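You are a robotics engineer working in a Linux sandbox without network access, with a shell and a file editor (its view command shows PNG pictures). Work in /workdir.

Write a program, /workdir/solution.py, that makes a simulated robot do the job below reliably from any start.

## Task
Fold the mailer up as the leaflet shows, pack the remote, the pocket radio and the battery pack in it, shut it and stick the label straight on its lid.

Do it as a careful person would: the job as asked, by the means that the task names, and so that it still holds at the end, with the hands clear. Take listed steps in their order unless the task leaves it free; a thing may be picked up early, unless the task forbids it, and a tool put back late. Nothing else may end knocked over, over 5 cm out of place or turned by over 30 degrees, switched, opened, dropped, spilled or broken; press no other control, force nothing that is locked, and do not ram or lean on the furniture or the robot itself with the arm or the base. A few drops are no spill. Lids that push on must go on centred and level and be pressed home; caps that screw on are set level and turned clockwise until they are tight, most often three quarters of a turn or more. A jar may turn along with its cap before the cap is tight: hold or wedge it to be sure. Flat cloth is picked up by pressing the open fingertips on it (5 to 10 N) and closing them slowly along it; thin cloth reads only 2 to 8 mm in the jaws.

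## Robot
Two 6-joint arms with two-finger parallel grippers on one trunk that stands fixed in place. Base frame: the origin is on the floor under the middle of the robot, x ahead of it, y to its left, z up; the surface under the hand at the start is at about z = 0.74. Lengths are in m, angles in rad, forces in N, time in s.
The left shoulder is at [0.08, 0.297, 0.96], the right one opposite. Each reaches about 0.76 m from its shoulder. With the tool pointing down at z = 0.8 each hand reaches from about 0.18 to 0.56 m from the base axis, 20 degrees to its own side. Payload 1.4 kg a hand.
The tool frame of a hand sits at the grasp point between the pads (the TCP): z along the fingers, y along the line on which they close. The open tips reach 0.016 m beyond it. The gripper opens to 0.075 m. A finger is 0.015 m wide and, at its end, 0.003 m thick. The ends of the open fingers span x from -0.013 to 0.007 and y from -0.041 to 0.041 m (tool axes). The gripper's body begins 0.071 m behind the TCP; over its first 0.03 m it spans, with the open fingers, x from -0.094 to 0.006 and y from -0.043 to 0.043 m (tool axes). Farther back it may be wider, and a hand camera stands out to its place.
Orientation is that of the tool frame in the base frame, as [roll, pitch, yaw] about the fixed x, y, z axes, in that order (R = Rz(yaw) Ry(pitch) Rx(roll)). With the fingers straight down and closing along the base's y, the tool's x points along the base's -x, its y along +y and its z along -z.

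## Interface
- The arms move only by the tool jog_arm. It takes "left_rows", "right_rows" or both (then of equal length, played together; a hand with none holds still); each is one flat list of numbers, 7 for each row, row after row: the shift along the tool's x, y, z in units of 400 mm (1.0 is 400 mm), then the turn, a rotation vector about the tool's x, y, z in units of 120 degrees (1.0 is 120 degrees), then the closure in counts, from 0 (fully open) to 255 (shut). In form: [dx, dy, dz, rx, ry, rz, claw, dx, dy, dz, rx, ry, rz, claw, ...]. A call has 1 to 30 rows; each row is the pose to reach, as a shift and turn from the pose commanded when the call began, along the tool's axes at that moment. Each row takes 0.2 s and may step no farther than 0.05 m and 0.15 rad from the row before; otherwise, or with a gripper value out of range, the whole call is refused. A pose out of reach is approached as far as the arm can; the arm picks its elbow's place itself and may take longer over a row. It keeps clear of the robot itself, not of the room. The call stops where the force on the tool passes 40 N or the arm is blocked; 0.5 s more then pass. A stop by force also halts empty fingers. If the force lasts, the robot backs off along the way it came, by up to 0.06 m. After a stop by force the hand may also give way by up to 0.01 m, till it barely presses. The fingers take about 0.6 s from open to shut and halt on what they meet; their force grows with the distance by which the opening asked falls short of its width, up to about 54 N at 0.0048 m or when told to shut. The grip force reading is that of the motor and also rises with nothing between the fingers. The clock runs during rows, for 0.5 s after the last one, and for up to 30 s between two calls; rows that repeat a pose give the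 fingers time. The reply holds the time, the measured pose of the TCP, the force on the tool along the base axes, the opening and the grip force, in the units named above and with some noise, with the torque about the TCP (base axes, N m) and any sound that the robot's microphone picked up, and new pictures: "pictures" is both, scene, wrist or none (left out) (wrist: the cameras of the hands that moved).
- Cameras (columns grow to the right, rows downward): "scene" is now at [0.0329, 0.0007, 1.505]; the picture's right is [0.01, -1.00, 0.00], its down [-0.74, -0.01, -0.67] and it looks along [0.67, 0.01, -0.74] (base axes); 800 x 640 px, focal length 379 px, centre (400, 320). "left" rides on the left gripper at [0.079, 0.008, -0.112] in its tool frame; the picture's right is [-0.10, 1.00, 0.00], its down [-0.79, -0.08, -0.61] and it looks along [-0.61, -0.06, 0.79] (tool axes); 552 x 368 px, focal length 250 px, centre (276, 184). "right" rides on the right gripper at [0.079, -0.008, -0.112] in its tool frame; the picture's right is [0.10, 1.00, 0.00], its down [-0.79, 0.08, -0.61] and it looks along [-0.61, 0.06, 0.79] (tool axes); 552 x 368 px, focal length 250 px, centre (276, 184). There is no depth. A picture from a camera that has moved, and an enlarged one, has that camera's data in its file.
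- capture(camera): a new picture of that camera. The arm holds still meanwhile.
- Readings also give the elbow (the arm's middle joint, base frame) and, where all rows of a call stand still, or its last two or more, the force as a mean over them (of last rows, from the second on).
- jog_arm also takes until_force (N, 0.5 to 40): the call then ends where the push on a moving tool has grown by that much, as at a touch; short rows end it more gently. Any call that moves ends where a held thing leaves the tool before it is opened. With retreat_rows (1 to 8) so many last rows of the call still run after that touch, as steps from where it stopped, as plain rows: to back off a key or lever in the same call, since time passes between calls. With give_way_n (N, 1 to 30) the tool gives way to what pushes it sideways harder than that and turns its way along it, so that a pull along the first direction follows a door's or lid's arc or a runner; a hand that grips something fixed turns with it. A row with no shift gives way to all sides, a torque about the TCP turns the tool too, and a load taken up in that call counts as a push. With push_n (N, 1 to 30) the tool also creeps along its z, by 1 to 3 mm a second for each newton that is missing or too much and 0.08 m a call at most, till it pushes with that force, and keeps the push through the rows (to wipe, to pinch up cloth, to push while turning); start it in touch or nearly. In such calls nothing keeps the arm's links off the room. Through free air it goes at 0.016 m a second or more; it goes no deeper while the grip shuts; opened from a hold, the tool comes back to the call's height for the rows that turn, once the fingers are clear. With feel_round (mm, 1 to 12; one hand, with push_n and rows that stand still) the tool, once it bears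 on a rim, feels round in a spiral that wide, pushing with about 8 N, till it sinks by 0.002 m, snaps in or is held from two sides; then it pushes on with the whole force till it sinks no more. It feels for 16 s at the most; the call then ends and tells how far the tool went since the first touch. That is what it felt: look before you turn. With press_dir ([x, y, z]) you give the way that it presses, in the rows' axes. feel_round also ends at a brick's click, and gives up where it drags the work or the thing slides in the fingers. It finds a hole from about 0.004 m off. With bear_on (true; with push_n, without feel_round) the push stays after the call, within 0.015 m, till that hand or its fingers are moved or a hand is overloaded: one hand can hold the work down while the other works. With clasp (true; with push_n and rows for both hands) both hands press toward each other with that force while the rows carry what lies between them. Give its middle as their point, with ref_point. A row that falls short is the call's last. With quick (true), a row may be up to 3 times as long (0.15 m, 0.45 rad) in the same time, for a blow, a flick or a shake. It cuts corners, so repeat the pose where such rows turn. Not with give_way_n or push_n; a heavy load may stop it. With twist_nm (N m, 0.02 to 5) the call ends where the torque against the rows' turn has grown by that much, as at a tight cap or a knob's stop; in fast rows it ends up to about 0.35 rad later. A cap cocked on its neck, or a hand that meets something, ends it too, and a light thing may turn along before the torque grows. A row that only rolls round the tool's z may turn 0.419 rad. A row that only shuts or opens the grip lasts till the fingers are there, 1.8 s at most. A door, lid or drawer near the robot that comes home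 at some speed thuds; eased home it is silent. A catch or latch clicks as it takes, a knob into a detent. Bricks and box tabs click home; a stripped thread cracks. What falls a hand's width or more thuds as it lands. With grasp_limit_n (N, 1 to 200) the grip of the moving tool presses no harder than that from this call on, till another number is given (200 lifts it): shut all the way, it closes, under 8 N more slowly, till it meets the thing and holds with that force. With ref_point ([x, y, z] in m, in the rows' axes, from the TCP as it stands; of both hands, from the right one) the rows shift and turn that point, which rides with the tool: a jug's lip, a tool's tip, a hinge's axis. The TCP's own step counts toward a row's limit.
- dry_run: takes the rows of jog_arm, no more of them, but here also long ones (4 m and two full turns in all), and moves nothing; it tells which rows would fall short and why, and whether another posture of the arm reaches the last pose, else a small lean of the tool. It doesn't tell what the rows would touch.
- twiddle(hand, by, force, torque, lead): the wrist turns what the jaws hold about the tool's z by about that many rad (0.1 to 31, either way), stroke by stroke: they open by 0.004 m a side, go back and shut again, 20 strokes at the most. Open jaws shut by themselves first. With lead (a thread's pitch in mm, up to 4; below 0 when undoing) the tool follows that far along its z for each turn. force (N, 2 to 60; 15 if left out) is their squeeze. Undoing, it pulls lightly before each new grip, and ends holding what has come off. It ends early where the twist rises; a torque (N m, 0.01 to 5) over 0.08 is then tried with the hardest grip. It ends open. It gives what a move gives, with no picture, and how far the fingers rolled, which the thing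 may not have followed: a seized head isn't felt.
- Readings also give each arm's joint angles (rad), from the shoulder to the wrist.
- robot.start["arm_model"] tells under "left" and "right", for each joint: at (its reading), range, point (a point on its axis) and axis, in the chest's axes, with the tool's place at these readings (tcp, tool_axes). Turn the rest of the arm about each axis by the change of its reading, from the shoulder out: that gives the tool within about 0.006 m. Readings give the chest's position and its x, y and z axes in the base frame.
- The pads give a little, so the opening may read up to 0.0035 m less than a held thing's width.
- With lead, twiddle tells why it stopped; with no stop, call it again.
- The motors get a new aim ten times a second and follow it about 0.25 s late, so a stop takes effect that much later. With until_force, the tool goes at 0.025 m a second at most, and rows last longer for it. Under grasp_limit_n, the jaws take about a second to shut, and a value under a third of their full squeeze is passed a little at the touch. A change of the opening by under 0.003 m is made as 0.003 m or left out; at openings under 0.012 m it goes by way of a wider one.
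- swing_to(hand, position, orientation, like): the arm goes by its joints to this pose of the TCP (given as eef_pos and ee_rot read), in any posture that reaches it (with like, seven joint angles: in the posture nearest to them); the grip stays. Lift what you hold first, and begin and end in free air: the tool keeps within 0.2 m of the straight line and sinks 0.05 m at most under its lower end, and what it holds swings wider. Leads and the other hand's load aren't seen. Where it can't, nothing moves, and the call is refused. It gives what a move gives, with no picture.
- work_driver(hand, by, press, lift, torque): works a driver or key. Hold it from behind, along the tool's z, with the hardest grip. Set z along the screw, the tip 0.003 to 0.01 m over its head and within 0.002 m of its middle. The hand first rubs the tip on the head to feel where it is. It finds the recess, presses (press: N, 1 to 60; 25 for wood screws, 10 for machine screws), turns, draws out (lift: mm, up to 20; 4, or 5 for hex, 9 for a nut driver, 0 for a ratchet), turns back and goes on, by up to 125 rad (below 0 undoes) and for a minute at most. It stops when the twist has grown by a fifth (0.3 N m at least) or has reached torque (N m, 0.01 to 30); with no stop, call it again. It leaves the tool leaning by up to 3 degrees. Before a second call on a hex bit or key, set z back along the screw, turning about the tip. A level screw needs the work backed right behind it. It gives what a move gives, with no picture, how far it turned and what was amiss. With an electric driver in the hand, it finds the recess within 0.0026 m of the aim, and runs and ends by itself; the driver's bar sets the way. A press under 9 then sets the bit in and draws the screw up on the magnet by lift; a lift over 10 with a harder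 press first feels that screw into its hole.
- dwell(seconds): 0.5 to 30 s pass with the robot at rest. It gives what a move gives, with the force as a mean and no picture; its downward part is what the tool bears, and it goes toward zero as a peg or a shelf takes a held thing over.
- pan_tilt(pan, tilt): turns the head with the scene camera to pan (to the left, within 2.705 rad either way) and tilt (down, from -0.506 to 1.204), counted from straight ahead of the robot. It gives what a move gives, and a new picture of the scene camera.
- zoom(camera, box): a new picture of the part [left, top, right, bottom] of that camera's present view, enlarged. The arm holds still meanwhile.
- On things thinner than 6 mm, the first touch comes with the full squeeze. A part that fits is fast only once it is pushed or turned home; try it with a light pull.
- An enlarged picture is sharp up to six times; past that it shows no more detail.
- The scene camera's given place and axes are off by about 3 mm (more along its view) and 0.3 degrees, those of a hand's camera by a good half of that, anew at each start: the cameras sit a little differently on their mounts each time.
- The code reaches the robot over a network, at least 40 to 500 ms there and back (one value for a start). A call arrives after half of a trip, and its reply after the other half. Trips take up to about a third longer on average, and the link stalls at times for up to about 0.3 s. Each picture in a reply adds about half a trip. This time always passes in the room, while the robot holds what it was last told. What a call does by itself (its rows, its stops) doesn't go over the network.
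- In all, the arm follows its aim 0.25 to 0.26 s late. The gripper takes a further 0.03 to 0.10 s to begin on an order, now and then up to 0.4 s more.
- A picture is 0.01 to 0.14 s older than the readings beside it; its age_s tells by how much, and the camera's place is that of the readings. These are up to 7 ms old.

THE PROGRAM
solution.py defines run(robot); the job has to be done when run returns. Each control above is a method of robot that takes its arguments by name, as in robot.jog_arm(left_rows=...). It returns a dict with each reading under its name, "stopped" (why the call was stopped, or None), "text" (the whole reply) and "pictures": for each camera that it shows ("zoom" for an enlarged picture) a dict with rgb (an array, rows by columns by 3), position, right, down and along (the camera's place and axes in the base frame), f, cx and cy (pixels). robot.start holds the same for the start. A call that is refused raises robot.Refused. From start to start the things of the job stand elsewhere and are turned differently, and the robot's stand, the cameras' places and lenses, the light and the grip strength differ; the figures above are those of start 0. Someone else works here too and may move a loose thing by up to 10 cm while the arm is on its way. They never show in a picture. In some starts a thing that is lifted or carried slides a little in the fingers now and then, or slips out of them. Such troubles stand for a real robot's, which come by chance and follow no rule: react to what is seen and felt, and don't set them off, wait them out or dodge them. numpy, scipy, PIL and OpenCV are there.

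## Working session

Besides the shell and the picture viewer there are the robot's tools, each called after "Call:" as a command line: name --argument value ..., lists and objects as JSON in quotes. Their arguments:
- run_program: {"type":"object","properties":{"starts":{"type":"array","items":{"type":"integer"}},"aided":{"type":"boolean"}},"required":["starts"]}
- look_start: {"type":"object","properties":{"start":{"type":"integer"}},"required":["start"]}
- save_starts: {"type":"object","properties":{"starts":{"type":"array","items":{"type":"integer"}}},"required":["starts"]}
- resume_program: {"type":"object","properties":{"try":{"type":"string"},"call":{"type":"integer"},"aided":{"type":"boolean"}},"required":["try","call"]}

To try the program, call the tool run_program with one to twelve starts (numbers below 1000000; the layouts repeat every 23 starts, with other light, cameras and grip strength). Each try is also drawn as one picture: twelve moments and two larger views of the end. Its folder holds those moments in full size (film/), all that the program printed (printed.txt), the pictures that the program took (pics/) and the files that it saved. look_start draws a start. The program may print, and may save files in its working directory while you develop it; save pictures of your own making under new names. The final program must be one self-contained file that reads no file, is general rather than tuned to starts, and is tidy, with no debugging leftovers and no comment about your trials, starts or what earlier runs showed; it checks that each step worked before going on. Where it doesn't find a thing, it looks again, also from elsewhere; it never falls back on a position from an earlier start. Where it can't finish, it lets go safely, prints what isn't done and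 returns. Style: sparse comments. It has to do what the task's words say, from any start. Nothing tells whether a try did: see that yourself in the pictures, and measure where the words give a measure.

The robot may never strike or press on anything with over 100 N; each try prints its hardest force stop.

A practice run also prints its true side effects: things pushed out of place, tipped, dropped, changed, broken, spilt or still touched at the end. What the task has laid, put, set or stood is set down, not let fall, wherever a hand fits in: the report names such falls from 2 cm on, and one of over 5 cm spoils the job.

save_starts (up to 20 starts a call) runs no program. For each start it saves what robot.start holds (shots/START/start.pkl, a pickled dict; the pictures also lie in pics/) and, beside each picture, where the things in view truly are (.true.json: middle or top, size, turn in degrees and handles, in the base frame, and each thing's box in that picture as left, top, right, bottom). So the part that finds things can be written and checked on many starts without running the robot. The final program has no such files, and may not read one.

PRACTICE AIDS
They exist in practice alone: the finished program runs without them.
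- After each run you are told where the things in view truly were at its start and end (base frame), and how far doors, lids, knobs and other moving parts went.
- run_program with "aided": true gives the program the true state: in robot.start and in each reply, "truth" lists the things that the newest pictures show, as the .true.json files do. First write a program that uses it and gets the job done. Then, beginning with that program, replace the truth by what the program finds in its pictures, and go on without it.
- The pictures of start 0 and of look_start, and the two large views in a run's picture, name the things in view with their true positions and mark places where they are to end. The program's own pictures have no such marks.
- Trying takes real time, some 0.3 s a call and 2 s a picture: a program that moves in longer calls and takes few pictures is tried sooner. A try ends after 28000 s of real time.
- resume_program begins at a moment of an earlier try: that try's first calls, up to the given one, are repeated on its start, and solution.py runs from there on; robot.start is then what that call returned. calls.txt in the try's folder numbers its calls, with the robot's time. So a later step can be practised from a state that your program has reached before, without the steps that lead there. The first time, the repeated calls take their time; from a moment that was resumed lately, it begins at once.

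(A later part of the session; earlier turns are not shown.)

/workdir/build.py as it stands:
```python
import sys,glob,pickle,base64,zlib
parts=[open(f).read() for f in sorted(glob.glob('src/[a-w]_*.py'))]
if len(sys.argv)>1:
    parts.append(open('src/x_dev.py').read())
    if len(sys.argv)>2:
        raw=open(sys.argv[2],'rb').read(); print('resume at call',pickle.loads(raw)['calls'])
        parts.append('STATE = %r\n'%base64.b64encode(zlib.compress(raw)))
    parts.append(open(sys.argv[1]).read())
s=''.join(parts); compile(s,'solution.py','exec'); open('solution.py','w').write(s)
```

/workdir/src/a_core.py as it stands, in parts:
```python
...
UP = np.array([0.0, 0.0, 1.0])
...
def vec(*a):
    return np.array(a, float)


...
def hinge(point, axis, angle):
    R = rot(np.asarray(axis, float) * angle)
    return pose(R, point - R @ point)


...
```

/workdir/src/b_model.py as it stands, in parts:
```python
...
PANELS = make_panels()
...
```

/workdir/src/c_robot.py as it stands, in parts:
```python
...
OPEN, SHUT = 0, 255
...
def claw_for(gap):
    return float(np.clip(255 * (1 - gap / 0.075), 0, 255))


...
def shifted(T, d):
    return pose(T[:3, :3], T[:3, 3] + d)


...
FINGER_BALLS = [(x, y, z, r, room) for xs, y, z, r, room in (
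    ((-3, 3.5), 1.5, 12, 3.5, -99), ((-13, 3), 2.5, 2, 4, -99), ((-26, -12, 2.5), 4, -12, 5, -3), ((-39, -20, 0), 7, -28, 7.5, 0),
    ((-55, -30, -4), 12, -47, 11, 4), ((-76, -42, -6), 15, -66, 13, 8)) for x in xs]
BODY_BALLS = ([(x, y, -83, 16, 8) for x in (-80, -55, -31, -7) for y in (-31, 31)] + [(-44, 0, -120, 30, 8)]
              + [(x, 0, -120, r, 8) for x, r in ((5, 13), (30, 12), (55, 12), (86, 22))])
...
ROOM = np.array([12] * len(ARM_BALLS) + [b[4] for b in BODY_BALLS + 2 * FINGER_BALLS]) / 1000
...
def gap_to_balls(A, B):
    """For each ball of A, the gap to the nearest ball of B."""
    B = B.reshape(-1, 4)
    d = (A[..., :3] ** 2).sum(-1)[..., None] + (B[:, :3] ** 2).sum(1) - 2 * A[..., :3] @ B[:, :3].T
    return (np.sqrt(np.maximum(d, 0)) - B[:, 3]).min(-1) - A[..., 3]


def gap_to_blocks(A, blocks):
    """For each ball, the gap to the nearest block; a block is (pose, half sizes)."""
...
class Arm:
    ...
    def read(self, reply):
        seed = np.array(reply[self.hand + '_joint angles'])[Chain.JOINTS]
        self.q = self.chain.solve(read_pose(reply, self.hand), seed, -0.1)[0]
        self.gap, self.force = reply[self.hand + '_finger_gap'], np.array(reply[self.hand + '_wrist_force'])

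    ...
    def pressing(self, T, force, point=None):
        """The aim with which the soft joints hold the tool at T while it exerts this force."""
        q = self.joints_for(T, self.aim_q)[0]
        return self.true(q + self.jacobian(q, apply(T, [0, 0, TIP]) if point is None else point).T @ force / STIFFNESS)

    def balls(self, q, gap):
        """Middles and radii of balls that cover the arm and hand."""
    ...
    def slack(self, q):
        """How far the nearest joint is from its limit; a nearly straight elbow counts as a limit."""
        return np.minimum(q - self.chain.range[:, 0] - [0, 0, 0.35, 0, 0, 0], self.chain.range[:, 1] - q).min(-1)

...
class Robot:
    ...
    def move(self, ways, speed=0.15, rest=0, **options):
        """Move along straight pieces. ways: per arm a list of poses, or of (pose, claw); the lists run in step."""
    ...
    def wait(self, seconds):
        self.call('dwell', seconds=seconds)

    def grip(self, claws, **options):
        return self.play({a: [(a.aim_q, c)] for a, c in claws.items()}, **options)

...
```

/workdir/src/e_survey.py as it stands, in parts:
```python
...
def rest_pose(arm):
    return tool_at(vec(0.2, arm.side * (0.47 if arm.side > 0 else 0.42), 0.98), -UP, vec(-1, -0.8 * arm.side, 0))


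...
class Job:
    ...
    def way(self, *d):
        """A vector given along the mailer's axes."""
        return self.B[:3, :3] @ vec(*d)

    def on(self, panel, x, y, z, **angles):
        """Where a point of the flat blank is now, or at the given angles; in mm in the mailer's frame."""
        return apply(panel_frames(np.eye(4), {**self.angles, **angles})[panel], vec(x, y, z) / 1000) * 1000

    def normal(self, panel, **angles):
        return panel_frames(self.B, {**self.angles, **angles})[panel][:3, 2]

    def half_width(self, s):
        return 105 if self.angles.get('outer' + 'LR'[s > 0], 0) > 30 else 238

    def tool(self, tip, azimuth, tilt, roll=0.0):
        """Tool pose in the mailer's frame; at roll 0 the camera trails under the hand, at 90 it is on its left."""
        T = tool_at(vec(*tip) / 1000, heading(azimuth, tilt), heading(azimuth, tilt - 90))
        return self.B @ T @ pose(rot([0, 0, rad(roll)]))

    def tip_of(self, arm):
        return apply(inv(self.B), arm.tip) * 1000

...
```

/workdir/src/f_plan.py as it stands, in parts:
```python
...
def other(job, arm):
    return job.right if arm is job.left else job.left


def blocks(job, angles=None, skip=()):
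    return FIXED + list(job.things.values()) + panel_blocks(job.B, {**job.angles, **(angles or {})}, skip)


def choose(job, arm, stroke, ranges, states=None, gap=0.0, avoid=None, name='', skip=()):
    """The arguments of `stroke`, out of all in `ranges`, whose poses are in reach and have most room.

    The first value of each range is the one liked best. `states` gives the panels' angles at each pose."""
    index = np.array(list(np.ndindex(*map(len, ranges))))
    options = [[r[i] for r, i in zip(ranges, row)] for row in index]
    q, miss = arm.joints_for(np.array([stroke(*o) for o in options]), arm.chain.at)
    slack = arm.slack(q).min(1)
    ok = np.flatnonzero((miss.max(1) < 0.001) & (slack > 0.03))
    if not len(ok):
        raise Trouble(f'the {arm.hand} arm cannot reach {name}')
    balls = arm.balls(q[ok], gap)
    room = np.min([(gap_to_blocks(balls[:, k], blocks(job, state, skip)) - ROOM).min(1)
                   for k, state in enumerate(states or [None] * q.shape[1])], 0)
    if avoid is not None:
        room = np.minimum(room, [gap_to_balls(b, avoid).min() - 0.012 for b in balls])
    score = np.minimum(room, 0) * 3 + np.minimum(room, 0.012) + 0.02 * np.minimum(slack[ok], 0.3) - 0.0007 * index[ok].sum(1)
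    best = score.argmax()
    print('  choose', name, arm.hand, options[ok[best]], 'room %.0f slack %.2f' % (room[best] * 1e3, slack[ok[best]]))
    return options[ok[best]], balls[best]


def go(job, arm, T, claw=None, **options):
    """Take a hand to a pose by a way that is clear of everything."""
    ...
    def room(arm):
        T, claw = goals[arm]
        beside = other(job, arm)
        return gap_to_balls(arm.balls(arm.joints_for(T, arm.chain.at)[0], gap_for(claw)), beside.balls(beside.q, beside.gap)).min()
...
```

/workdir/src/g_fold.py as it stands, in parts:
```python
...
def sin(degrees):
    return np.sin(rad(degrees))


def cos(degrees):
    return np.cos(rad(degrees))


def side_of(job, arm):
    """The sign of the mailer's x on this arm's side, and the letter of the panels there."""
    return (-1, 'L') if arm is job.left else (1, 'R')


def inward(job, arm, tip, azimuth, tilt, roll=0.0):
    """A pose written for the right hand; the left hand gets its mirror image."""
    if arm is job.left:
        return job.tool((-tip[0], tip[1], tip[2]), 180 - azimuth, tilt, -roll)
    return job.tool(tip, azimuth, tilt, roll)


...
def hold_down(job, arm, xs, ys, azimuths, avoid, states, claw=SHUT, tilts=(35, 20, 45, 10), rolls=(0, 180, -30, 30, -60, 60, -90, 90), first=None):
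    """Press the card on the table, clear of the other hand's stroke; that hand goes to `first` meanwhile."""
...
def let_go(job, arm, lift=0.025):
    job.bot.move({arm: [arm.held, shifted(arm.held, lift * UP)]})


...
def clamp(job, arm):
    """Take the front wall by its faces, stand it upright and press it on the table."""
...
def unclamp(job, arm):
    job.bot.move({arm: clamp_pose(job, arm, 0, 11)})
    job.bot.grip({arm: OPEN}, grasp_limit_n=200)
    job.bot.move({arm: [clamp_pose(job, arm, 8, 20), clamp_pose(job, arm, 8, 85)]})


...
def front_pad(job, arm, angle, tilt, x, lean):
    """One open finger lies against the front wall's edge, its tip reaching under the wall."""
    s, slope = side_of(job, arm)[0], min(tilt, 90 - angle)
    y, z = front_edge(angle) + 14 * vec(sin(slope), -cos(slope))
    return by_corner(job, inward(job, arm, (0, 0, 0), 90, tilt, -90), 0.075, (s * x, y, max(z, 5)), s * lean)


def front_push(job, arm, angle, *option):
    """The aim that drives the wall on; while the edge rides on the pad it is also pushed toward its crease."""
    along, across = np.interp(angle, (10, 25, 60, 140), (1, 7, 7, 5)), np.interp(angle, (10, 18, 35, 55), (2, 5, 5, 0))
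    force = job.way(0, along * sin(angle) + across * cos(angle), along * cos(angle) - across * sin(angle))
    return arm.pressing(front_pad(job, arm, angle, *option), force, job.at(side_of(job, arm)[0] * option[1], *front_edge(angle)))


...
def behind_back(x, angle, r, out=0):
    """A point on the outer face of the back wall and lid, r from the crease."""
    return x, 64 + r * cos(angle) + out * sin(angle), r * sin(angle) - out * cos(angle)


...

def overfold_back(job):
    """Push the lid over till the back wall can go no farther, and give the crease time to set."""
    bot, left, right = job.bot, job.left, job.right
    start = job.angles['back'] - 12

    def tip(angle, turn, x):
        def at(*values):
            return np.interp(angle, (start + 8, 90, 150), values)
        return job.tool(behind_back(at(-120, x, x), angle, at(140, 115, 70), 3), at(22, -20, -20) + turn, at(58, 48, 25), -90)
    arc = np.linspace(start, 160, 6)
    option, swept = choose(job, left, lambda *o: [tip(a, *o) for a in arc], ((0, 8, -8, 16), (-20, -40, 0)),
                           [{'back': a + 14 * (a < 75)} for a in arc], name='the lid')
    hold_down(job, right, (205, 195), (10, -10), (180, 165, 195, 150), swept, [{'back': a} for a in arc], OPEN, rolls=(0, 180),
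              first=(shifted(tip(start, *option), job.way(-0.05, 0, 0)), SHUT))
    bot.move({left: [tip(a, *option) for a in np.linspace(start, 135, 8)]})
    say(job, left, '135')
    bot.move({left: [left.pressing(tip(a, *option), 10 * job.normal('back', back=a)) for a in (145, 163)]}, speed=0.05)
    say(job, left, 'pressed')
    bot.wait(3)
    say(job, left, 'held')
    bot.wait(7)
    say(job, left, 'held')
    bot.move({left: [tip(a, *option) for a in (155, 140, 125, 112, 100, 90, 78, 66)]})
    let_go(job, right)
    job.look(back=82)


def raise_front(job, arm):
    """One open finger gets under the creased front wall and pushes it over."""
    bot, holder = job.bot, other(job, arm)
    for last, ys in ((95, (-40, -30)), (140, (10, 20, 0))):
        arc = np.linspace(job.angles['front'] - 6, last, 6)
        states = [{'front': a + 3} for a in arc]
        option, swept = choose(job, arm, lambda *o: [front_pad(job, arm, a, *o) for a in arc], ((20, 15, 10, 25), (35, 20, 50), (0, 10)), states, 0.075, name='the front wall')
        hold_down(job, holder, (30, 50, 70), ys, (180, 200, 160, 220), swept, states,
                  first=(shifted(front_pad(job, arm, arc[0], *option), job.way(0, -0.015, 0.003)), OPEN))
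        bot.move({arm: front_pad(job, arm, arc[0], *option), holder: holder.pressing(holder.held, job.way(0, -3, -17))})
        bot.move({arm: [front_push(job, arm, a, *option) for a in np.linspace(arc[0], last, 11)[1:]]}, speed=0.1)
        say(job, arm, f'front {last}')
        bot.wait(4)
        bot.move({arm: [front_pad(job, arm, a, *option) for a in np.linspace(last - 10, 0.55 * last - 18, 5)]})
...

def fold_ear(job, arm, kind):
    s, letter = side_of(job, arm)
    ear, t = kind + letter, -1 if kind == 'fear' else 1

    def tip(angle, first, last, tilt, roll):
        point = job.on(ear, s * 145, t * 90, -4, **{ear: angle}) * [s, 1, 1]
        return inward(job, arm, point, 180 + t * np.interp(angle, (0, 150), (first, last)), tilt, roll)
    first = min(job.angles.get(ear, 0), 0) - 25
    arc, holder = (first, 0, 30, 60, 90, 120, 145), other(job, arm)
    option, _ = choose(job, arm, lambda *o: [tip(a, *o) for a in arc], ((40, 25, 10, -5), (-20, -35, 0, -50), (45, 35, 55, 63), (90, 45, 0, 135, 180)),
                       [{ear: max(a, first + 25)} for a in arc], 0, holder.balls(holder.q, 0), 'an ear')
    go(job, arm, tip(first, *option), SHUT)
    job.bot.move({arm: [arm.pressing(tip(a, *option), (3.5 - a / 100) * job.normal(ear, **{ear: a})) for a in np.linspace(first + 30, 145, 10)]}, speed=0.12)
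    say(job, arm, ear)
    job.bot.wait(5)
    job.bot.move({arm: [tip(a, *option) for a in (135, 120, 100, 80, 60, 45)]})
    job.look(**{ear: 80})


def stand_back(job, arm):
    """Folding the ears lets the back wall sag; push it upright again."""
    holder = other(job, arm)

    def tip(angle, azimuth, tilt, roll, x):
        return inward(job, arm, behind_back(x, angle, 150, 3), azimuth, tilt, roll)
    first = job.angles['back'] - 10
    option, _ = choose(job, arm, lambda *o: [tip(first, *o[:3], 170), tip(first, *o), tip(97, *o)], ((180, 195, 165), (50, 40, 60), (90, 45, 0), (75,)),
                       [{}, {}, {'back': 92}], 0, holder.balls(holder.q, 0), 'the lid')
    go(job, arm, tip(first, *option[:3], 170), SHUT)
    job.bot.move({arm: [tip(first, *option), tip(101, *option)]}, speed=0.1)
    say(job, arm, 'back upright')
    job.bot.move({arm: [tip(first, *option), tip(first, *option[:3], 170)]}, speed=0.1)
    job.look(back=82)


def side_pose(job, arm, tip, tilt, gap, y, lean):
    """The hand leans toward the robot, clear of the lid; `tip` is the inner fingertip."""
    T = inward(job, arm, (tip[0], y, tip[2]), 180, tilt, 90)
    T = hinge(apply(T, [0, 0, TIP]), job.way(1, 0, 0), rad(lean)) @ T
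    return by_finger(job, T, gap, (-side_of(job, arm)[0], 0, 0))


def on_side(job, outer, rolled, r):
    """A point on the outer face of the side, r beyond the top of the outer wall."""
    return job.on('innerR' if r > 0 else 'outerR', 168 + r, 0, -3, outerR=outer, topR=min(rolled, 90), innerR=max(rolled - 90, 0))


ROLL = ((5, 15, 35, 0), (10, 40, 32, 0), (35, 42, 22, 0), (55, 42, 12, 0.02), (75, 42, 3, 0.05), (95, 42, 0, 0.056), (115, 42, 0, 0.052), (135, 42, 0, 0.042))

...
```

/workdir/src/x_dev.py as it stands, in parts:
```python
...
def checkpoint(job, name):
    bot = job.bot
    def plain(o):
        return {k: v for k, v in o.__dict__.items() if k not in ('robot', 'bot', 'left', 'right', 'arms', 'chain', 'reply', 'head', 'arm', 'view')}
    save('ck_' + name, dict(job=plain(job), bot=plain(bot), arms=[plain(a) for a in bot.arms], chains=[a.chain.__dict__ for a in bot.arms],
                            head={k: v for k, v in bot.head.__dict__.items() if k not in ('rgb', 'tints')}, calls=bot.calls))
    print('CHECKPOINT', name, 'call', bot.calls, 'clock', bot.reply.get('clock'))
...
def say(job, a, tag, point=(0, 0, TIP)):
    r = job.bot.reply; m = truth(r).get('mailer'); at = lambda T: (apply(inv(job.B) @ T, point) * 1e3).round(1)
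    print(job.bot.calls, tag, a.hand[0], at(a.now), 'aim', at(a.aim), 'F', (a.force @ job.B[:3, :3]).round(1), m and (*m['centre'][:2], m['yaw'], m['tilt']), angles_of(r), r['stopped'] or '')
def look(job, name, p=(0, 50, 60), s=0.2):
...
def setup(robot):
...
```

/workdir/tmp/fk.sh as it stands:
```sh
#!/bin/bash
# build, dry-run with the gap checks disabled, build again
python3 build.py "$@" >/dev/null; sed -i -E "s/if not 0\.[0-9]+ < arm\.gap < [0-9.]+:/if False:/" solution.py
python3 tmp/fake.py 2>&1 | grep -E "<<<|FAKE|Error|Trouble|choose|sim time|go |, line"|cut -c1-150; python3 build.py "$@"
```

View /workdir/runs/037_start5/sheet.png

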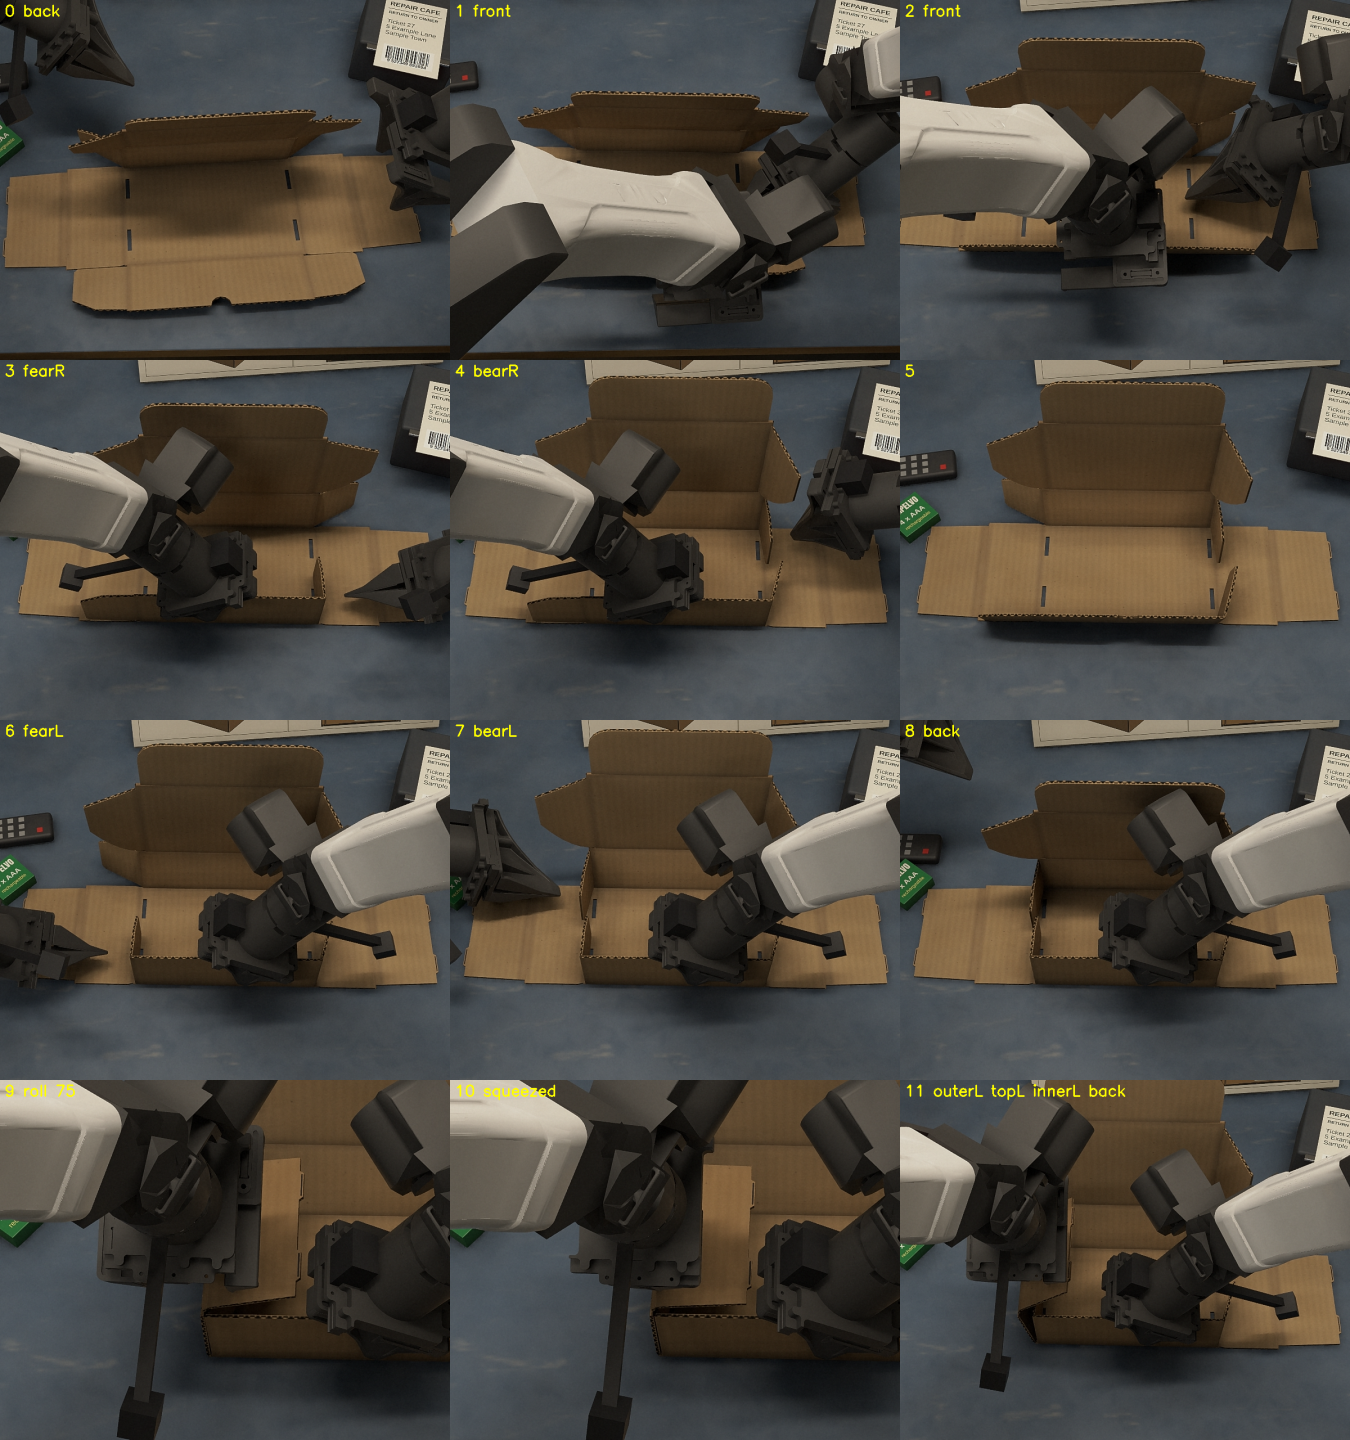

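```bash
cd /workdir
python3 - <<'E'
s=open('src/g_fold.py').read()
i=s.index('def overfold_back('); j=s.index('def fold_ear(')
s=s[:i]+'''def overfold_back(job):
    """Push the back wall far over, and give the crease time to set."""
    bot, left, right = job.bot, job.left, job.right
    start = job.angles['back'] - 12

    def tip(angle, turn, x):
        def at(*values):
            return np.interp(angle, (start + 8, 85, 125, 150), values)
        return job.tool(behind_back(at(-120, x, x, x), angle, at(140, 100, 52, 50), 3), at(22, -20, -25, -25) + turn, at(58, 50, 40, 28), -90)

    def press(angle, force, slide):
        return left.pressing(tip(angle, *option), force * job.normal('back', back=angle) - slide * job.way(0, cos(angle), sin(angle)))

    def reached():
        _, y, z = job.tip_of(left) - vec(0, 64, 1.5)
        return np.degrees(np.arctan2(z, y) + np.arcsin(4 / np.hypot(y, z)))
    arc = np.linspace(start, 155, 7)
    option, swept = choose(job, left, lambda *o: [tip(a, *o) for a in arc], ((0, 8, -8, 16), (-20, -40, 0)),
                           [{'back': a + 14 * (a < 75)} for a in arc], name='the lid')
    hold_down(job, right, (205, 195), (10, -10), (180, 165, 195, 150), swept, [{'back': a} for a in arc], OPEN, rolls=(0, 180),
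              first=(shifted(tip(start, *option), job.way(-0.05, 0, 0)), SHUT))
    bot.move({left: [tip(a, *option) for a in np.linspace(start, 85, 4)] + [press(a, f, 0.8 * f) for a, f in ((95, 3), (110, 4), (125, 6), (138, 7))]})
    say(job, left, f'138 {reached()}')
    force = 9
    for _ in range(7):
        force += np.clip(0.4 * (154 - reached()), -3, 3)
        bot.move({left: press(155, force, 1.5)}, speed=0.05, rest=6)
        say(job, left, f'pressed {force} {reached()}')
    bot.move({left: [tip(a, *option) for a in (150, 138, 125, 112, 100, 90, 78, 66)]})
    let_go(job, right)
    job.look(back=92)


def raise_front(job, arm):
    """One open finger gets under the creased front wall and pushes it over."""
    bot, holder = job.bot, other(job, arm)
    for last, ys, gap in ((95, (-8, 0), 0.075), (140, (25, 32), 0.045)):
        arc = np.linspace(job.angles['front'] - 6, last, 6)
        states = [{'front': a + 3} for a in arc]
        option, swept = choose(job, arm, lambda *o: [front_pad(job, arm, a, *o) for a in arc], ((20, 15, 10, 25), (20, 35, 50), (0, 10)), states, 0.075, name='the front wall')
        hold_down(job, holder, (30, 50, 70), ys, (180,), swept, states, claw_for(gap), rolls=(0, 180),
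                  first=(shifted(front_pad(job, arm, arc[0], *option), job.way(0, -0.015, 0.003)), OPEN))
        bot.move({arm: front_pad(job, arm, arc[0], *option), holder: holder.pressing(holder.held, job.way(0, -3, -17))})
        bot.move({arm: [front_push(job, arm, a, *option) for a in np.linspace(arc[0], last, 11)[1:]]}, speed=0.1)
        say(job, arm, f'front {last}')
        bot.wait(4)
        bot.move({arm: [front_pad(job, arm, a, *option) for a in np.linspace(last - 10, 0.55 * last - 18, 5)]})
        let_go(job, holder)
        job.look(front=0.55 * last)


'''+s[j:]
i=s.index('ROLL = (')
s=s[:i]+'''def side_push(job, arm, outer, rolled, r, tilt, gap, force, place):
    """A row in which the inner fingertip pushes on the side; from the level position on it pushes straight down."""
    slope = outer + (min(rolled, 180 - outer) if r > 0 else 0)
    push = force * job.way(-side_of(job, arm)[0] * sin(slope), 0, cos(slope))
    return arm.pressing(side_pose(job, arm, on_side(job, outer, rolled, r), tilt, gap, *place), push), claw_for(gap)


def side_place(job, arm, steps, state):
    letter, holder = side_of(job, arm)[1], other(job, arm)
    return choose(job, arm, lambda *place: [side_pose(job, arm, tip, tilt, gap, *place) for tip, tilt, gap in steps], ((-15, -25, -35), (12, 20, 28)),
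                  [state] * len(steps), max(s[2] for s in steps), holder.balls(holder.q, 0), 'the side', [n + letter for n in ('outer', 'top', 'inner', 'fear', 'bear')])[0]


def crease_side(job, arm):
    """The clamp tips the box so that a finger gets under the side; the finger lifts the outer wall and folds its top over."""
    bot, holder = job.bot, other(job, arm)
    s, letter = side_of(job, arm)
    lift = [(a, 0, -18, 58 - a / 4, 0, 6) for a in (17, 25, 37, 45, 62, 70, 82, 90)]
    fold = [(90, 5, 15, 35, 0, 5), (90, 10, 38, 32, 0, 5), (90, 35, 38, 25, 0, 5), (90, 60, 38, 20, 0, 5), (80, 85, 38, 20, 0, 5), (70, 105, 38, 20, 0, 5), (62, 118, 38, 20, 0, 5)]
    place = side_place(job, arm, [((245, 0, 10), 58, 0)] + [(on_side(job, *p[:3]), *p[3:5]) for p in lift[::7] + fold[1::2]], {})

    def under(x, z):
        return side_pose(job, arm, (x, 0, z), 58, 0, *place)
    go(job, arm, under(260, 16), SHUT)
    bot.move({holder: [holder.held, hinge(job.at(-s * job.half_width(-s), 0, 0), job.way(0, -s, 0), np.arctan(58 / (238 + job.half_width(-s)))) @ holder.held]})
    say(job, holder, 'tilted')
    bot.move({arm: [under(245, 10), under(210, 10)]}, speed=0.08)
    bot.move({holder: [holder.held, holder.pressing(holder.held, -15 * UP)]}, speed=0.1)
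    bot.move({arm: [arm.pressing(under(x, 10), job.way(-3 * s, 0, 3)) for x in (185, 165, 148)] + [side_push(job, arm, *p, place) for p in lift]}, speed=0.09)
    say(job, arm, 'outer up')
    for p in fold:
        bot.move({arm: side_push(job, arm, *p, place)}, speed=0.06)
        say(job, arm, f'fold {p}')
    bot.wait(4)
    say(job, arm, 'held')
    bot.move({arm: [side_pose(job, arm, on_side(job, outer, rolled, 42), 35, 0, *place) for outer, rolled in ((60, 100), (54, 80), (48, 60), (42, 50))]})
    job.look(**{'outer' + letter: 50, 'top' + letter: 60, 'inner' + letter: 10})


def latch_side(job, arm):
    """The open fingers straddle the side, roll the inner wall down and squeeze its tabs into the slots."""
    bot = job.bot
    s, letter = side_of(job, arm)
    outer, rolled = job.angles['outer' + letter], job.angles['top' + letter] + job.angles['inner' + letter]
    level = max(rolled, 90)
    steps = [(outer - 8, rolled - 12, 42, 45, 0.06, 0), (outer + 5, rolled, 42, 42, 0.06, 2), (72, (rolled + level) / 2, 42, 30, 0.06, 3), (88, level, 42, 12, 0.056, 4),
             (90, level + 8, 40, 0, 0.054, 6), (90, 118, 42, 0, 0.052, 8), (90, 135, 42, 0, 0.042, 10)]
    place = side_place(job, arm, [(on_side(job, *p[:3]), *p[3:5]) for p in steps[::2]], {'back': 90})
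    go(job, arm, *side_push(job, arm, *steps[0], place))
    for p in steps[1:]:
        bot.move({arm: side_push(job, arm, *p, place)}, speed=0.06)
        say(job, arm, f'roll {p}')
    checkpoint(job, 'straddle' + letter)
    z = job.tip_of(arm)[2]
    bot.move({arm: (arm.pressing(side_pose(job, arm, (100, 0, z - 5), 0, 0, *place), -10 * UP), SHUT)}, speed=0.03, rest=8)
    say(job, arm, f'squeezed {arm.gap}')
    bot.move({arm: side_pose(job, arm, (100, 0, z), 0, 0, *place)})
    bot.grip({arm: claw_for(0.04)})
    say(job, arm, f'open {arm.gap}')
    bot.move({arm: side_pose(job, arm, (100, 0, 100), 0, 0, *place)})
    job.look(**{'outer' + letter: 90, 'top' + letter: 90, 'inner' + letter: 90, 'back': 90})
'''
s=s.replace("for a in np.linspace(first + 30, 145, 10)]}, speed=0.12)","for a in np.linspace(first + 30, 148 + 4 * t, 10)]}, speed=0.12)")
open('src/g_fold.py','w').write(s)
E
cat > tmp/e30.py <<'E'
def run(robot):
    setup(robot)
    raise_front(job,L); checkpoint(job,'front')
    overfold_back(job); checkpoint(job,'walls')
    go(job,R,rest_pose(R))
    clamp(job,L)
    for k in ('fear','bear'): fold_ear(job,R,k)
    go(job,R,rest_pose(R)); unclamp(job,L); go(job,L,rest_pose(L)); job.look(); checkpoint(job,'earsR')
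    clamp(job,R)
    for k in ('fear','bear'): fold_ear(job,L,k)
    checkpoint(job,'earsL')
    crease_side(job,L); checkpoint(job,'creasedL')
    stand_back(job,L); checkpoint(job,'stood')
    latch_side(job,L); checkpoint(job,'sideL')
E
tmp/fk.sh tmp/e30.py runs/033_start5/ck_back1.pkl
```

```text
  choose the front wall left [20, 20, 0] room 11 slack 0.70
  choose a place to hold the mailer right [70, 0, 180, 45, 180] room -19 slack 0.46
  choose the front wall left [20, 20, 0] room 11 slack 0.69
  choose a place to hold the mailer right [70, 32, 180, 45, 180] room -15 slack 0.46
  choose the lid left [0, -40] room -13 slack 0.17
  choose a place to hold the mailer right [205, 10, 180, 35, 0] room 21 slack 0.36
sim time 64.69999999999999
  File "/workdir/tmp/fake.py", line 52, in <module>
  File "<string>", line 1430, in run
  File "<string>", line 1157, in overfold_back
  File "<string>", line 491, in move
  File "<string>", line 497, in note_miss
Trouble: a pose is out of the left arm's reach (3, 0.004)
resume at call 61
```

```bash
cd /workdir; python3 - <<'E'
s=open('src/f_plan.py').read()
s=s.replace("""    print('  choose', name, arm.hand, options[ok[best]], 'room %.0f slack %.2f' % (room[best] * 1e3, slack[ok[best]]))
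""","""    explain(job, name, arm, options[ok[best]], room[best], slack[ok[best]], balls[best], states, skip, avoid)
""")
open('src/f_plan.py','w').write(s)
s=open('src/x_dev.py').read()
s+='''def explain(job,name,arm,option,room,slack,balls,states,skip,avoid):
    names=['table','stand','far','right']+list(job.things)+[n for n in PANELS if n not in skip for _ in range(1+n.startswith('wing'))]
    worst=[]
    for k,state in enumerate(states or [None]*len(balls)):
        for n,b in zip(names,blocks(job,state,skip)):
            g=gap_to_blocks(balls[k],[b])-ROOM; worst.append((g.min(),n,k,g.argmin()))
    if avoid is not None:
        g=gap_to_balls(balls,avoid)-0.012; k,i=np.unravel_index(g.argmin(),g.shape); worst.append((g.min(),'arm',k,i))
    seen={}
    for g,n,k,i in sorted(worst):
        if g<0.004 and n not in seen: seen[n]='%s:%.0f@%d/%s'%(n,g*1e3,k,'arm%d'%i if i<10 else 'body%d'%(i-10) if i<10+len(BODY_BALLS) else 'fin%d'%((i-10-len(BODY_BALLS))%len(FINGER_BALLS)))
    print('  choose',name,arm.hand,option,'room %.0f slack %.2f'%(room*1e3,slack),*list(seen.values())[:4])
'''
open('src/x_dev.py','w').write(s)
s=open('src/g_fold.py').read()
s=s.replace("arc = np.linspace(start, 155, 7)","arc = np.r_[np.linspace(start, 85, 4), 105, 125, 140, 155]")
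s=s.replace("at(22, -20, -25, -25) + turn, at(58, 50, 40, 28), -90)","at(22, -12, -25, -25) + turn, at(58, 52, 42, 30), -90)")
open('src/g_fold.py','w').write(s)
E
tmp/fk.sh tmp/e30.py runs/033_start5/ck_back1.pkl
```

```text
  choose the front wall left [20, 20, 0] room 11 slack 0.70
  choose a place to hold the mailer right [70, 0, 180, 45, 180] room -19 slack 0.46 fearR:-19@5/fin15 innerR:-15@0/fin13 topR:-12@0/fin13 table:-12@0/
  choose the front wall left [20, 20, 0] room 11 slack 0.69
  choose a place to hold the mailer right [70, 32, 180, 45, 180] room -15 slack 0.46 innerR:-15@0/fin13 fearR:-12@5/fin14 topR:-12@0/fin13 table:-12@0
  choose the lid left [0, -40] room -16 slack 0.38 wingL:-16@3/body10 lid:-9@3/body6 flap:-6@3/body6
  choose a place to hold the mailer right [205, 10, 180, 35, 0] room 21 slack 0.36
  choose an ear right [25, -20, 45, 180] room 6 slack 0.19
  choose an ear right [-5, 0, 45, 180] room -8 slack 0.45 wingR:-8@6/body12 lid:-6@6/body12 feeder:-5@0/arm7 flap:-3@6/body12
  choose an ear left [-5, -20, 45, 180] room -1 slack 0.30 wingL:-1@6/arm7 fearL:0@1/fin6 bearL:4@5/body2
  choose an ear left [-5, -35, 63, 90] room -6 slack 0.48 wingL:-6@6/body2 fearL:-5@6/fin12 battery:4@3/body1
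  choose the side left [-35, 20] room 10 slack 0.49
  choose the lid left [165, 40, 90, 75] room -4 slack 0.77 wingL:-4@2/fin12 lid:-2@2/fin5
  choose the side left [-15, 28] room 17 slack 0.70
sim time 249.7000000000001
resume at call 61
```

```bash
cd /workdir; python3 - <<'E'
s=open('src/g_fold.py').read()
s=s.replace("arc = np.r_[np.linspace(start, 85, 4), 105, 125, 140, 155]","arc = np.r_[np.linspace(start, 90, 4), 110, 130, 142, 155]")
s=s.replace("(start + 8, 85, 125, 150)","(start + 8, 90, 130, 150)")
s=s.replace("at(140, 100, 52, 50), 3), at(22, -12, -25, -25) + turn, at(58, 52, 42, 30), -90)","at(140, 115, 55, 50), 3), at(22, -20, -25, -25) + turn, at(58, 48, 40, 30), -90)")
s=s.replace("np.linspace(start, 85, 4)] + [press(a, f, 0.8 * f) for a, f in ((95, 3), (110, 4), (125, 6), (138, 7))]","arc[:4]] + [press(a, f, 0.8 * f) for a, f in ((100, 2), (115, 4), (130, 6), (138, 7))]")
s=s.replace("((20, 15, 10, 25), (20, 35, 50), (0, 10)), states","((20, 15, 10, 25), (35, 20, 50), (20, 12)), states")
s=s.replace("claw_for(gap), rolls=(0, 180),\n                  first=(shifted(front_pad","claw_for(gap), (35, 28, 42, 20), (0, 180),\n                  first=(shifted(front_pad")
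open('src/g_fold.py','w').write(s)
E
tmp/fk.sh tmp/e30.py runs/033_start5/ck_back1.pkl
```

```text
  choose the front wall left [20, 35, 20] room 11 slack 0.97
  choose a place to hold the mailer right [70, 0, 180, 35, 0] room -10 slack 0.82 fearR:-10@5/fin12 front:-9@5/fin12
  choose the front wall left [20, 35, 20] room 11 slack 1.04
  choose a place to hold the mailer right [70, 32, 180, 28, 0] room 7 slack 0.82
  choose the lid left [16, -40] room -12 slack 0.75 wingL:-12@4/body11 flap:-9@3/body6 lid:-9@3/fin15
  choose a place to hold the mailer right [205, 10, 180, 35, 0] room 21 slack 0.36
  choose an ear right [25, -20, 45, 180] room 6 slack 0.19
  choose an ear right [-5, 0, 45, 180] room -8 slack 0.45 wingR:-8@6/body12 lid:-6@6/body12 feeder:-5@0/arm7 flap:-3@6/body12
  choose an ear left [-5, -20, 45, 180] room -1 slack 0.30 wingL:-1@6/arm7 fearL:0@1/fin6 bearL:4@5/body2
  choose an ear left [-5, -35, 63, 90] room -6 slack 0.48 wingL:-6@6/body2 fearL:-5@6/fin12 battery:4@3/body1
  choose the side left [-35, 20] room 10 slack 0.49
  choose the lid left [165, 40, 90, 75] room -4 slack 0.77 wingL:-4@2/fin12 lid:-2@2/fin5
  choose the side left [-15, 28] room 17 slack 0.70
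sim time 233.10000000000005
resume at call 61
```

```bash
cd /workdir; python3 - <<'E'
s=open('src/g_fold.py').read()
s=s.replace("def tip(angle, turn, x):","def tip(angle, turn, x, roll):")
s=s.replace("at(58, 48, 40, 30), -90)","at(58, 48, 40, 30), at(-90, roll, roll, roll))")
s=s.replace("((0, 8, -8, 16), (-20, -40, 0)),","((0, 8, -8, 16), (-20, -40, 0), (-90, -60, -30, 0, -120)),")
s=s.replace("((95, (-8, 0), 0.075)","((86, (-8, 0), 0.075)")
open('src/g_fold.py','w').write(s)
E
tmp/fk.sh tmp/e30.py runs/033_start5/ck_back1.pkl
```

```text
  choose the front wall left [20, 35, 20] room 10 slack 0.97
  choose a place to hold the mailer right [70, 0, 180, 20, 0] room -1 slack 0.90 arm:-1@0/fin13 front:-1@5/fin12 fearR:3@5/fin15
   call 69 rows 4 zbody L 40 R 4  jmargin L 0.99 R 0.89 clear [ 0. 49.] <<<<<<
  choose the front wall left [20, 35, 20] room 11 slack 1.03
  choose a place to hold the mailer right [70, 32, 180, 28, 0] room 7 slack 0.82
  choose the lid left [0, -40, -120] room 1 slack 0.20 wingL:1@1/fin15 lid:4@3/fin12
  choose a place to hold the mailer right [205, 10, 180, 35, 0] room 21 slack 0.36
  choose an ear right [25, -20, 45, 180] room 6 slack 0.19
  choose an ear right [-5, 0, 45, 180] room -8 slack 0.45 wingR:-8@6/body12 lid:-6@6/body12 feeder:-5@0/arm7 flap:-3@6/body12
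  choose an ear left [-5, -20, 45, 180] room -1 slack 0.30 wingL:-1@6/arm7 fearL:0@1/fin6 bearL:4@5/body2
  choose an ear left [-5, -35, 63, 90] room -6 slack 0.48 wingL:-6@6/body2 fearL:-5@6/fin12 battery:4@3/body1
  choose the side left [-35, 20] room 10 slack 0.49
  choose the lid left [165, 40, 90, 75] room -4 slack 0.77 wingL:-4@2/fin12 lid:-2@2/fin5
  choose the side left [-15, 28] room 17 slack 0.70
sim time 235.30000000000004
resume at call 61
```

```bash
cd /workdir; python3 - <<'E'
s=open('src/g_fold.py').read()
i=s.index('def stand_back(')
s=s[:i]+'''def lean_back(job, arm, panel, angle, force):
    """Push the lid away from the robot, out of the hands' way; `panel` is the one whose crease gives."""
    holder, first = other(job, arm), job.angles.get(panel, 0) + 7

    def tip(a, azimuth, tilt, roll):
        return inward(job, arm, job.on('lid', 70, 225, 6, **{panel: a}), azimuth, tilt, roll)
    arc = np.linspace(first, angle, 4)
    option, _ = choose(job, arm, lambda *o: [tip(a, *o) for a in arc], ((115, 100, 130), (55, 45, 65), (90, 0, -90, 45)),
                       [{panel: a - 3} for a in arc], 0, holder.balls(holder.q, 0), 'the lid')
    go(job, arm, tip(first, *option), SHUT)
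    job.bot.move({arm: [arm.pressing(tip(a, *option), -force * job.normal('lid', **{panel: a})) for a in arc[1:]]}, speed=0.1, rest=int(3 * force))
    say(job, arm, 'leant')
    job.bot.move({arm: [tip(a, *option) for a in arc[-2::-1]]})
    job.look(**{panel: (angle + first) / 2})


'''+s[i:]
open('src/g_fold.py','w').write(s)
s=open('tmp/e30.py').read()
s=s.replace("    clamp(job,L)\n","    clamp(job,L); lean_back(job,R,'back',66,1)\n")
open('tmp/e30.py','w').write(s)
E
tmp/fk.sh tmp/e30.py runs/033_start5/ck_back1.pkl
```

```text
  choose the front wall left [20, 35, 20] room 10 slack 0.97
  choose a place to hold the mailer right [70, 0, 180, 20, 0] room -1 slack 0.90 arm:-1@0/fin13 front:-1@5/fin12 fearR:3@5/fin15
   call 69 rows 4 zbody L 40 R 4  jmargin L 0.99 R 0.89 clear [ 0. 49.] <<<<<<
  choose the front wall left [20, 35, 20] room 11 slack 1.03
  choose a place to hold the mailer right [70, 32, 180, 28, 0] room 7 slack 0.82
  choose the lid left [0, -40, -120] room 1 slack 0.20 wingL:1@1/fin15 lid:4@3/fin12
  choose a place to hold the mailer right [205, 10, 180, 35, 0] room 21 slack 0.36
  choose the lid right [115, 55, 90] room 15 slack 0.52
  choose an ear right [25, 0, 45, 135] room 5 slack 0.43
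  choose an ear right [-5, -35, 63, 45] room -6 slack 0.48 wingR:-6@6/fin13 feeder:-5@0/body2 fearR:-4@6/fin12 table:2@0/body12
  choose an ear left [25, 0, 45, 135] room 0 slack 0.32 wingL:0@6/arm7 stand:2@0/arm5
  choose an ear left [10, -35, 63, 90] room -0 slack 0.44 fearL:-0@6/fin12 battery:1@0/body7 remote:1@0/body1 wingL:2@6/body0
  choose the side left [-15, 20] room 13 slack 0.50
  choose the lid left [165, 40, 90, 75] room -4 slack 0.72 wingL:-4@2/fin12 lid:-2@2/fin5
  choose the side left [-15, 28] room 17 slack 0.70
sim time 242.60000000000002
resume at call 61
```

Call:
resume_program --try "033_start5" --call 61 --aided true

```text
start 5: the program ran to its end; ended at 395 s after 104 calls; force stops 0; side effects: parcel front is still touched; picture: runs/038_start5/film.png
truly, at the start (base frame, m): mailer middle [0.365, -0.052, 0.741], turned -82.0 degrees; remote middle [0.586, 0.256, 0.748], turned 99.0 degrees; mailer inside top [0.369, -0.051, 0.743], turned -82.0 degrees; pocket radio middle [0.322, 0.414, 0.749], turned 83.0 degrees; battery pack middle [0.488, 0.218, 0.748], turned -44.0 degrees; label middle [0.594, -0.294, 0.815], turned -107.0 degrees; mailer front wall middle [0.27, -0.065, 0.741], turned to 0.0 degrees (shut 90.0, open 0.0); mailer right front ear middle [0.289, -0.192, 0.741], turned to -0.0 degrees (shut 90.0, open 0.0); mailer right outer wall middle [0.384, -0.186, 0.741], turned to 0.0 degrees (shut 90.0, open 0.0); mailer back wall middle [0.461, -0.038, 0.741], turned to -0.0 degrees (shut 90.0, open 0.0); mailer right wall top middle [0.389, -0.222, 0.741], turned to 0.0 degrees (shut 90.0, open 0.0); mailer left front ear middle [0.253, 0.062, 0.741], turned to -0.0 degrees (shut 90.0, open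 0.0); mailer left outer wall middle [0.346, 0.083, 0.741], turned to 0.0 degrees (shut 90.0, open 0.0); mailer right back ear middle [0.477, -0.166, 0.741], turned to 0.0 degrees (shut 90.0, open 0.0); mailer right inner wall middle [0.394, -0.257, 0.741], turned to 0.0 degrees (shut 90.0, open 0.0); mailer left wall top middle [0.341, 0.119, 0.741], turned to 0.0 degrees (shut 90.0, open 0.0)
truly, at the end (base frame, m): mailer middle [0.418, -0.054, 0.742], turned -94.0 degrees; remote middle [0.586, 0.256, 0.748], turned 99.0 degrees; pocket radio middle [0.322, 0.414, 0.749], turned 83.0 degrees; battery pack middle [0.489, 0.219, 0.748], turned -43.0 degrees; label middle [0.594, -0.294, 0.815], turned -107.0 degrees; mailer front wall middle [0.354, -0.049, 0.774], turned to 90.1 degrees (shut 90.0, open 0.0); mailer left inner wall middle [0.425, 0.057, 0.806], turned to 62.3 degrees (shut 90.0, open 0.0); mailer left wall top middle [0.428, 0.089, 0.796], turned to 53.7 degrees (shut 90.0, open 0.0); mailer right front ear middle [0.376, -0.152, 0.773], turned to 88.8 degrees (shut 90.0, open 0.0); mailer left front ear middle [0.39, 0.05, 0.773], turned to 87.6 degrees (shut 90.0, open 0.0); mailer left lid wing middle [0.487, 0.058, 0.87], turned to -1.8 degrees (shut 90.0, open 0.0); mailer left outer wall middle [0.426, 0.07, 0.767], turned to 51.6 degrees (shut 90.0, open 0.0); mailer left back ear middle [0.459, 0.044, 0.772], turned to 88.4 degrees (shut 90.0, open 0.0); mailer right back ear middle [0.446, -0.155, 0.772], turned to 91.5 degrees (shut 90.0, open 0.0); mailer right outer wall middle [0.409, -0.189, 0.742], turned to 0.7 degrees (shut 90.0, open 0.0); mailer lid middle [0.478, -0.058, 0.869], turned to 1.1 degrees (shut 90.0, open 0.0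)
truly, parts that move: mailer front wall turns from 90 (shut) to 0 (open) degrees: 0 at the start, 0 to 136.4 on the way, 90.1 at the end; mailer right front ear turns from 90 (shut) to 0 (open) degrees: -0 at the start, -3.6 to 152.3 on the way, 88.8 at the end; mailer right outer wall turns from 90 (shut) to 0 (open) degrees: 0 at the start, 0 to 4.8 on the way, 0.7 at the end; mailer back wall turns from 90 (shut) to 0 (open) degrees: -0 at the start, -0 to 158.9 on the way, 92.1 at the end; mailer right wall top turns from 90 (shut) to 0 (open) degrees: 0 at the start, -0.6 to 0.2 on the way, 0.2 at the end; mailer left front ear turns from 90 (shut) to 0 (open) degrees: -0 at the start, -3.6 to 150 on the way, 87.6 at the end; mailer left outer wall turns from 90 (shut) to 0 (open) degrees: 0 at the start, 0 to 90.4 on the way, 51.6 at the end; mailer right back ear turns from 90 (shut) to 0 (open) degrees: 0 at the start, -67.6 to 157.1 on the way, 91.5 at the end
flap': -2, 'bearR': 92, 'back': 92, 'fearL': 88} 
153 LOOK 10 back {'front': 90, 'fearR': 89, 'wingL': -2, 'bearR': 92, 'innerL': 11, 'back': 92, 'fearL': 88, 'topL': 40, 'bearL': 88}
CHECKPOINT stood call 153 clock None
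  choose the side left [-15, 20] room 1 slack 0.76 flap:1@3/arm7 arm:2@3/fin15
155 roll (54.2, 50.6, 42, 42, 0.06, 2) l [-152.3  -12.6   77.3] aim [-151.3  -11.    78.3] F [-1.3  2.7 -1.5] (0.418, -0.054, -94.0, 0) {'front': 90, 'innerL': 11, 'topL': 40, 'outerL': 57, 'fearR': 89, 'fearL': 88, 'wingL': -2, 'bearL': 89, 'bearR': 92} 
156 roll (72, 70.3, 42, 30, 0.06, 3) l [-116.5  -13.2   77. ] aim [-115.9  -15.9   72.8] F [-2.4 -5.7  0.4] (0.418, -0.054, -94.0, 0) {'front': 90, 'topL': 52, 'innerL': 13, 'outerL': 77, 'fearL': 89, 'fearR': 89, 'bearL': 89, 'wingL': -2, 'bearR': 92} 
157 roll (88, 90, 42, 12, 0.056, 4) l [-94.8 -16.3  61. ] aim [-98.1 -22.5  53.5] F [-2.9 -1.8  2.2] (0.418, -0.054, -94.0, 0) {'topL': 79, 'front': 90, 'innerL': 19, 'fearL': 90, 'outerL': 90, 'bearL': 90, 'fearR': 89, 'wingL': -2, 'bearR': 92} 
158 roll (90, 98, 40, 0, 0.054, 6) l [-94.6 -19.   56.3] aim [-98.  -27.8  47.8] F [-6.  -4.9  2.8] (0.418, -0.054, -94.0, 0) {'topL': 95, 'front': 90, 'innerL': 19, 'fearL': 90, 'outerL': 90, 'bearL': 90, 'fearR': 89, 'wingL': -2, 'bearR': 92} 
159 roll (90, 118, 42, 0, 0.052, 8) l [-93.1 -20.3  43.6] aim [-100.3  -32.7   29.7] F [0.2 0.3 3.9] (0.418, -0.054, -94.0, 0) {'topL': 99, 'front': 90, 'fearL': 90, 'innerL': 31, 'outerL': 90, 'bearL': 90, 'fearR': 89, 'wingL': -2, 'bearR': 92} 
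160 roll (90, 135, 42, 0, 0.042, 10) l [-91.7 -24.7  25.6] aim [-103.5  -37.8   15. ] F [0.2 1.5 3.2] (0.418, -0.054, -94.0, 0) {'fearL': 90, 'front': 90, 'innerL': 49, 'outerL': 90, 'topL': 99, 'bearL': 90, 'fearR': 89, 'bearR': 92, 'wingL': -2} 
CHECKPOINT straddleL call 160 clock 388.2
161 squeezed 0.0084 l [-101.8  -24.7   21.8] aim [-114.2  -39.    -8. ] F [ 1.4  1.3 14.3] (0.418, -0.054, -94.0, 0) {'fearL': 90, 'front': 90, 'innerL': 112, 'outerL': 90, 'topL': 68, 'bearL': 90, 'fearR': 89, 'bearR': 92, 'wingL': -2} 
163 open 0.0405 l [-99.9 -20.5  25.4] aim [-100.   -15.    25.6] F [ 0.5  0.9 -1.1] (0.418, -0.054, -94.0, 0) {'fearL': 90, 'outerL': 88, 'front': 90, 'innerL': 90, 'topL': 69, 'bearL': 90, 'fearR': 89, 'bearR': 92, 'wingL': -2} 
165 LOOK 11 outerL topL innerL back {'front': 90, 'innerL': 62, 'topL': 54, 'fearR': 89, 'fearL': 88, 'wingL': -2, 'outerL': 52, 'bearL': 88, 'bearR': 92}
CHECKPOINT sideL call 165 clock None
```

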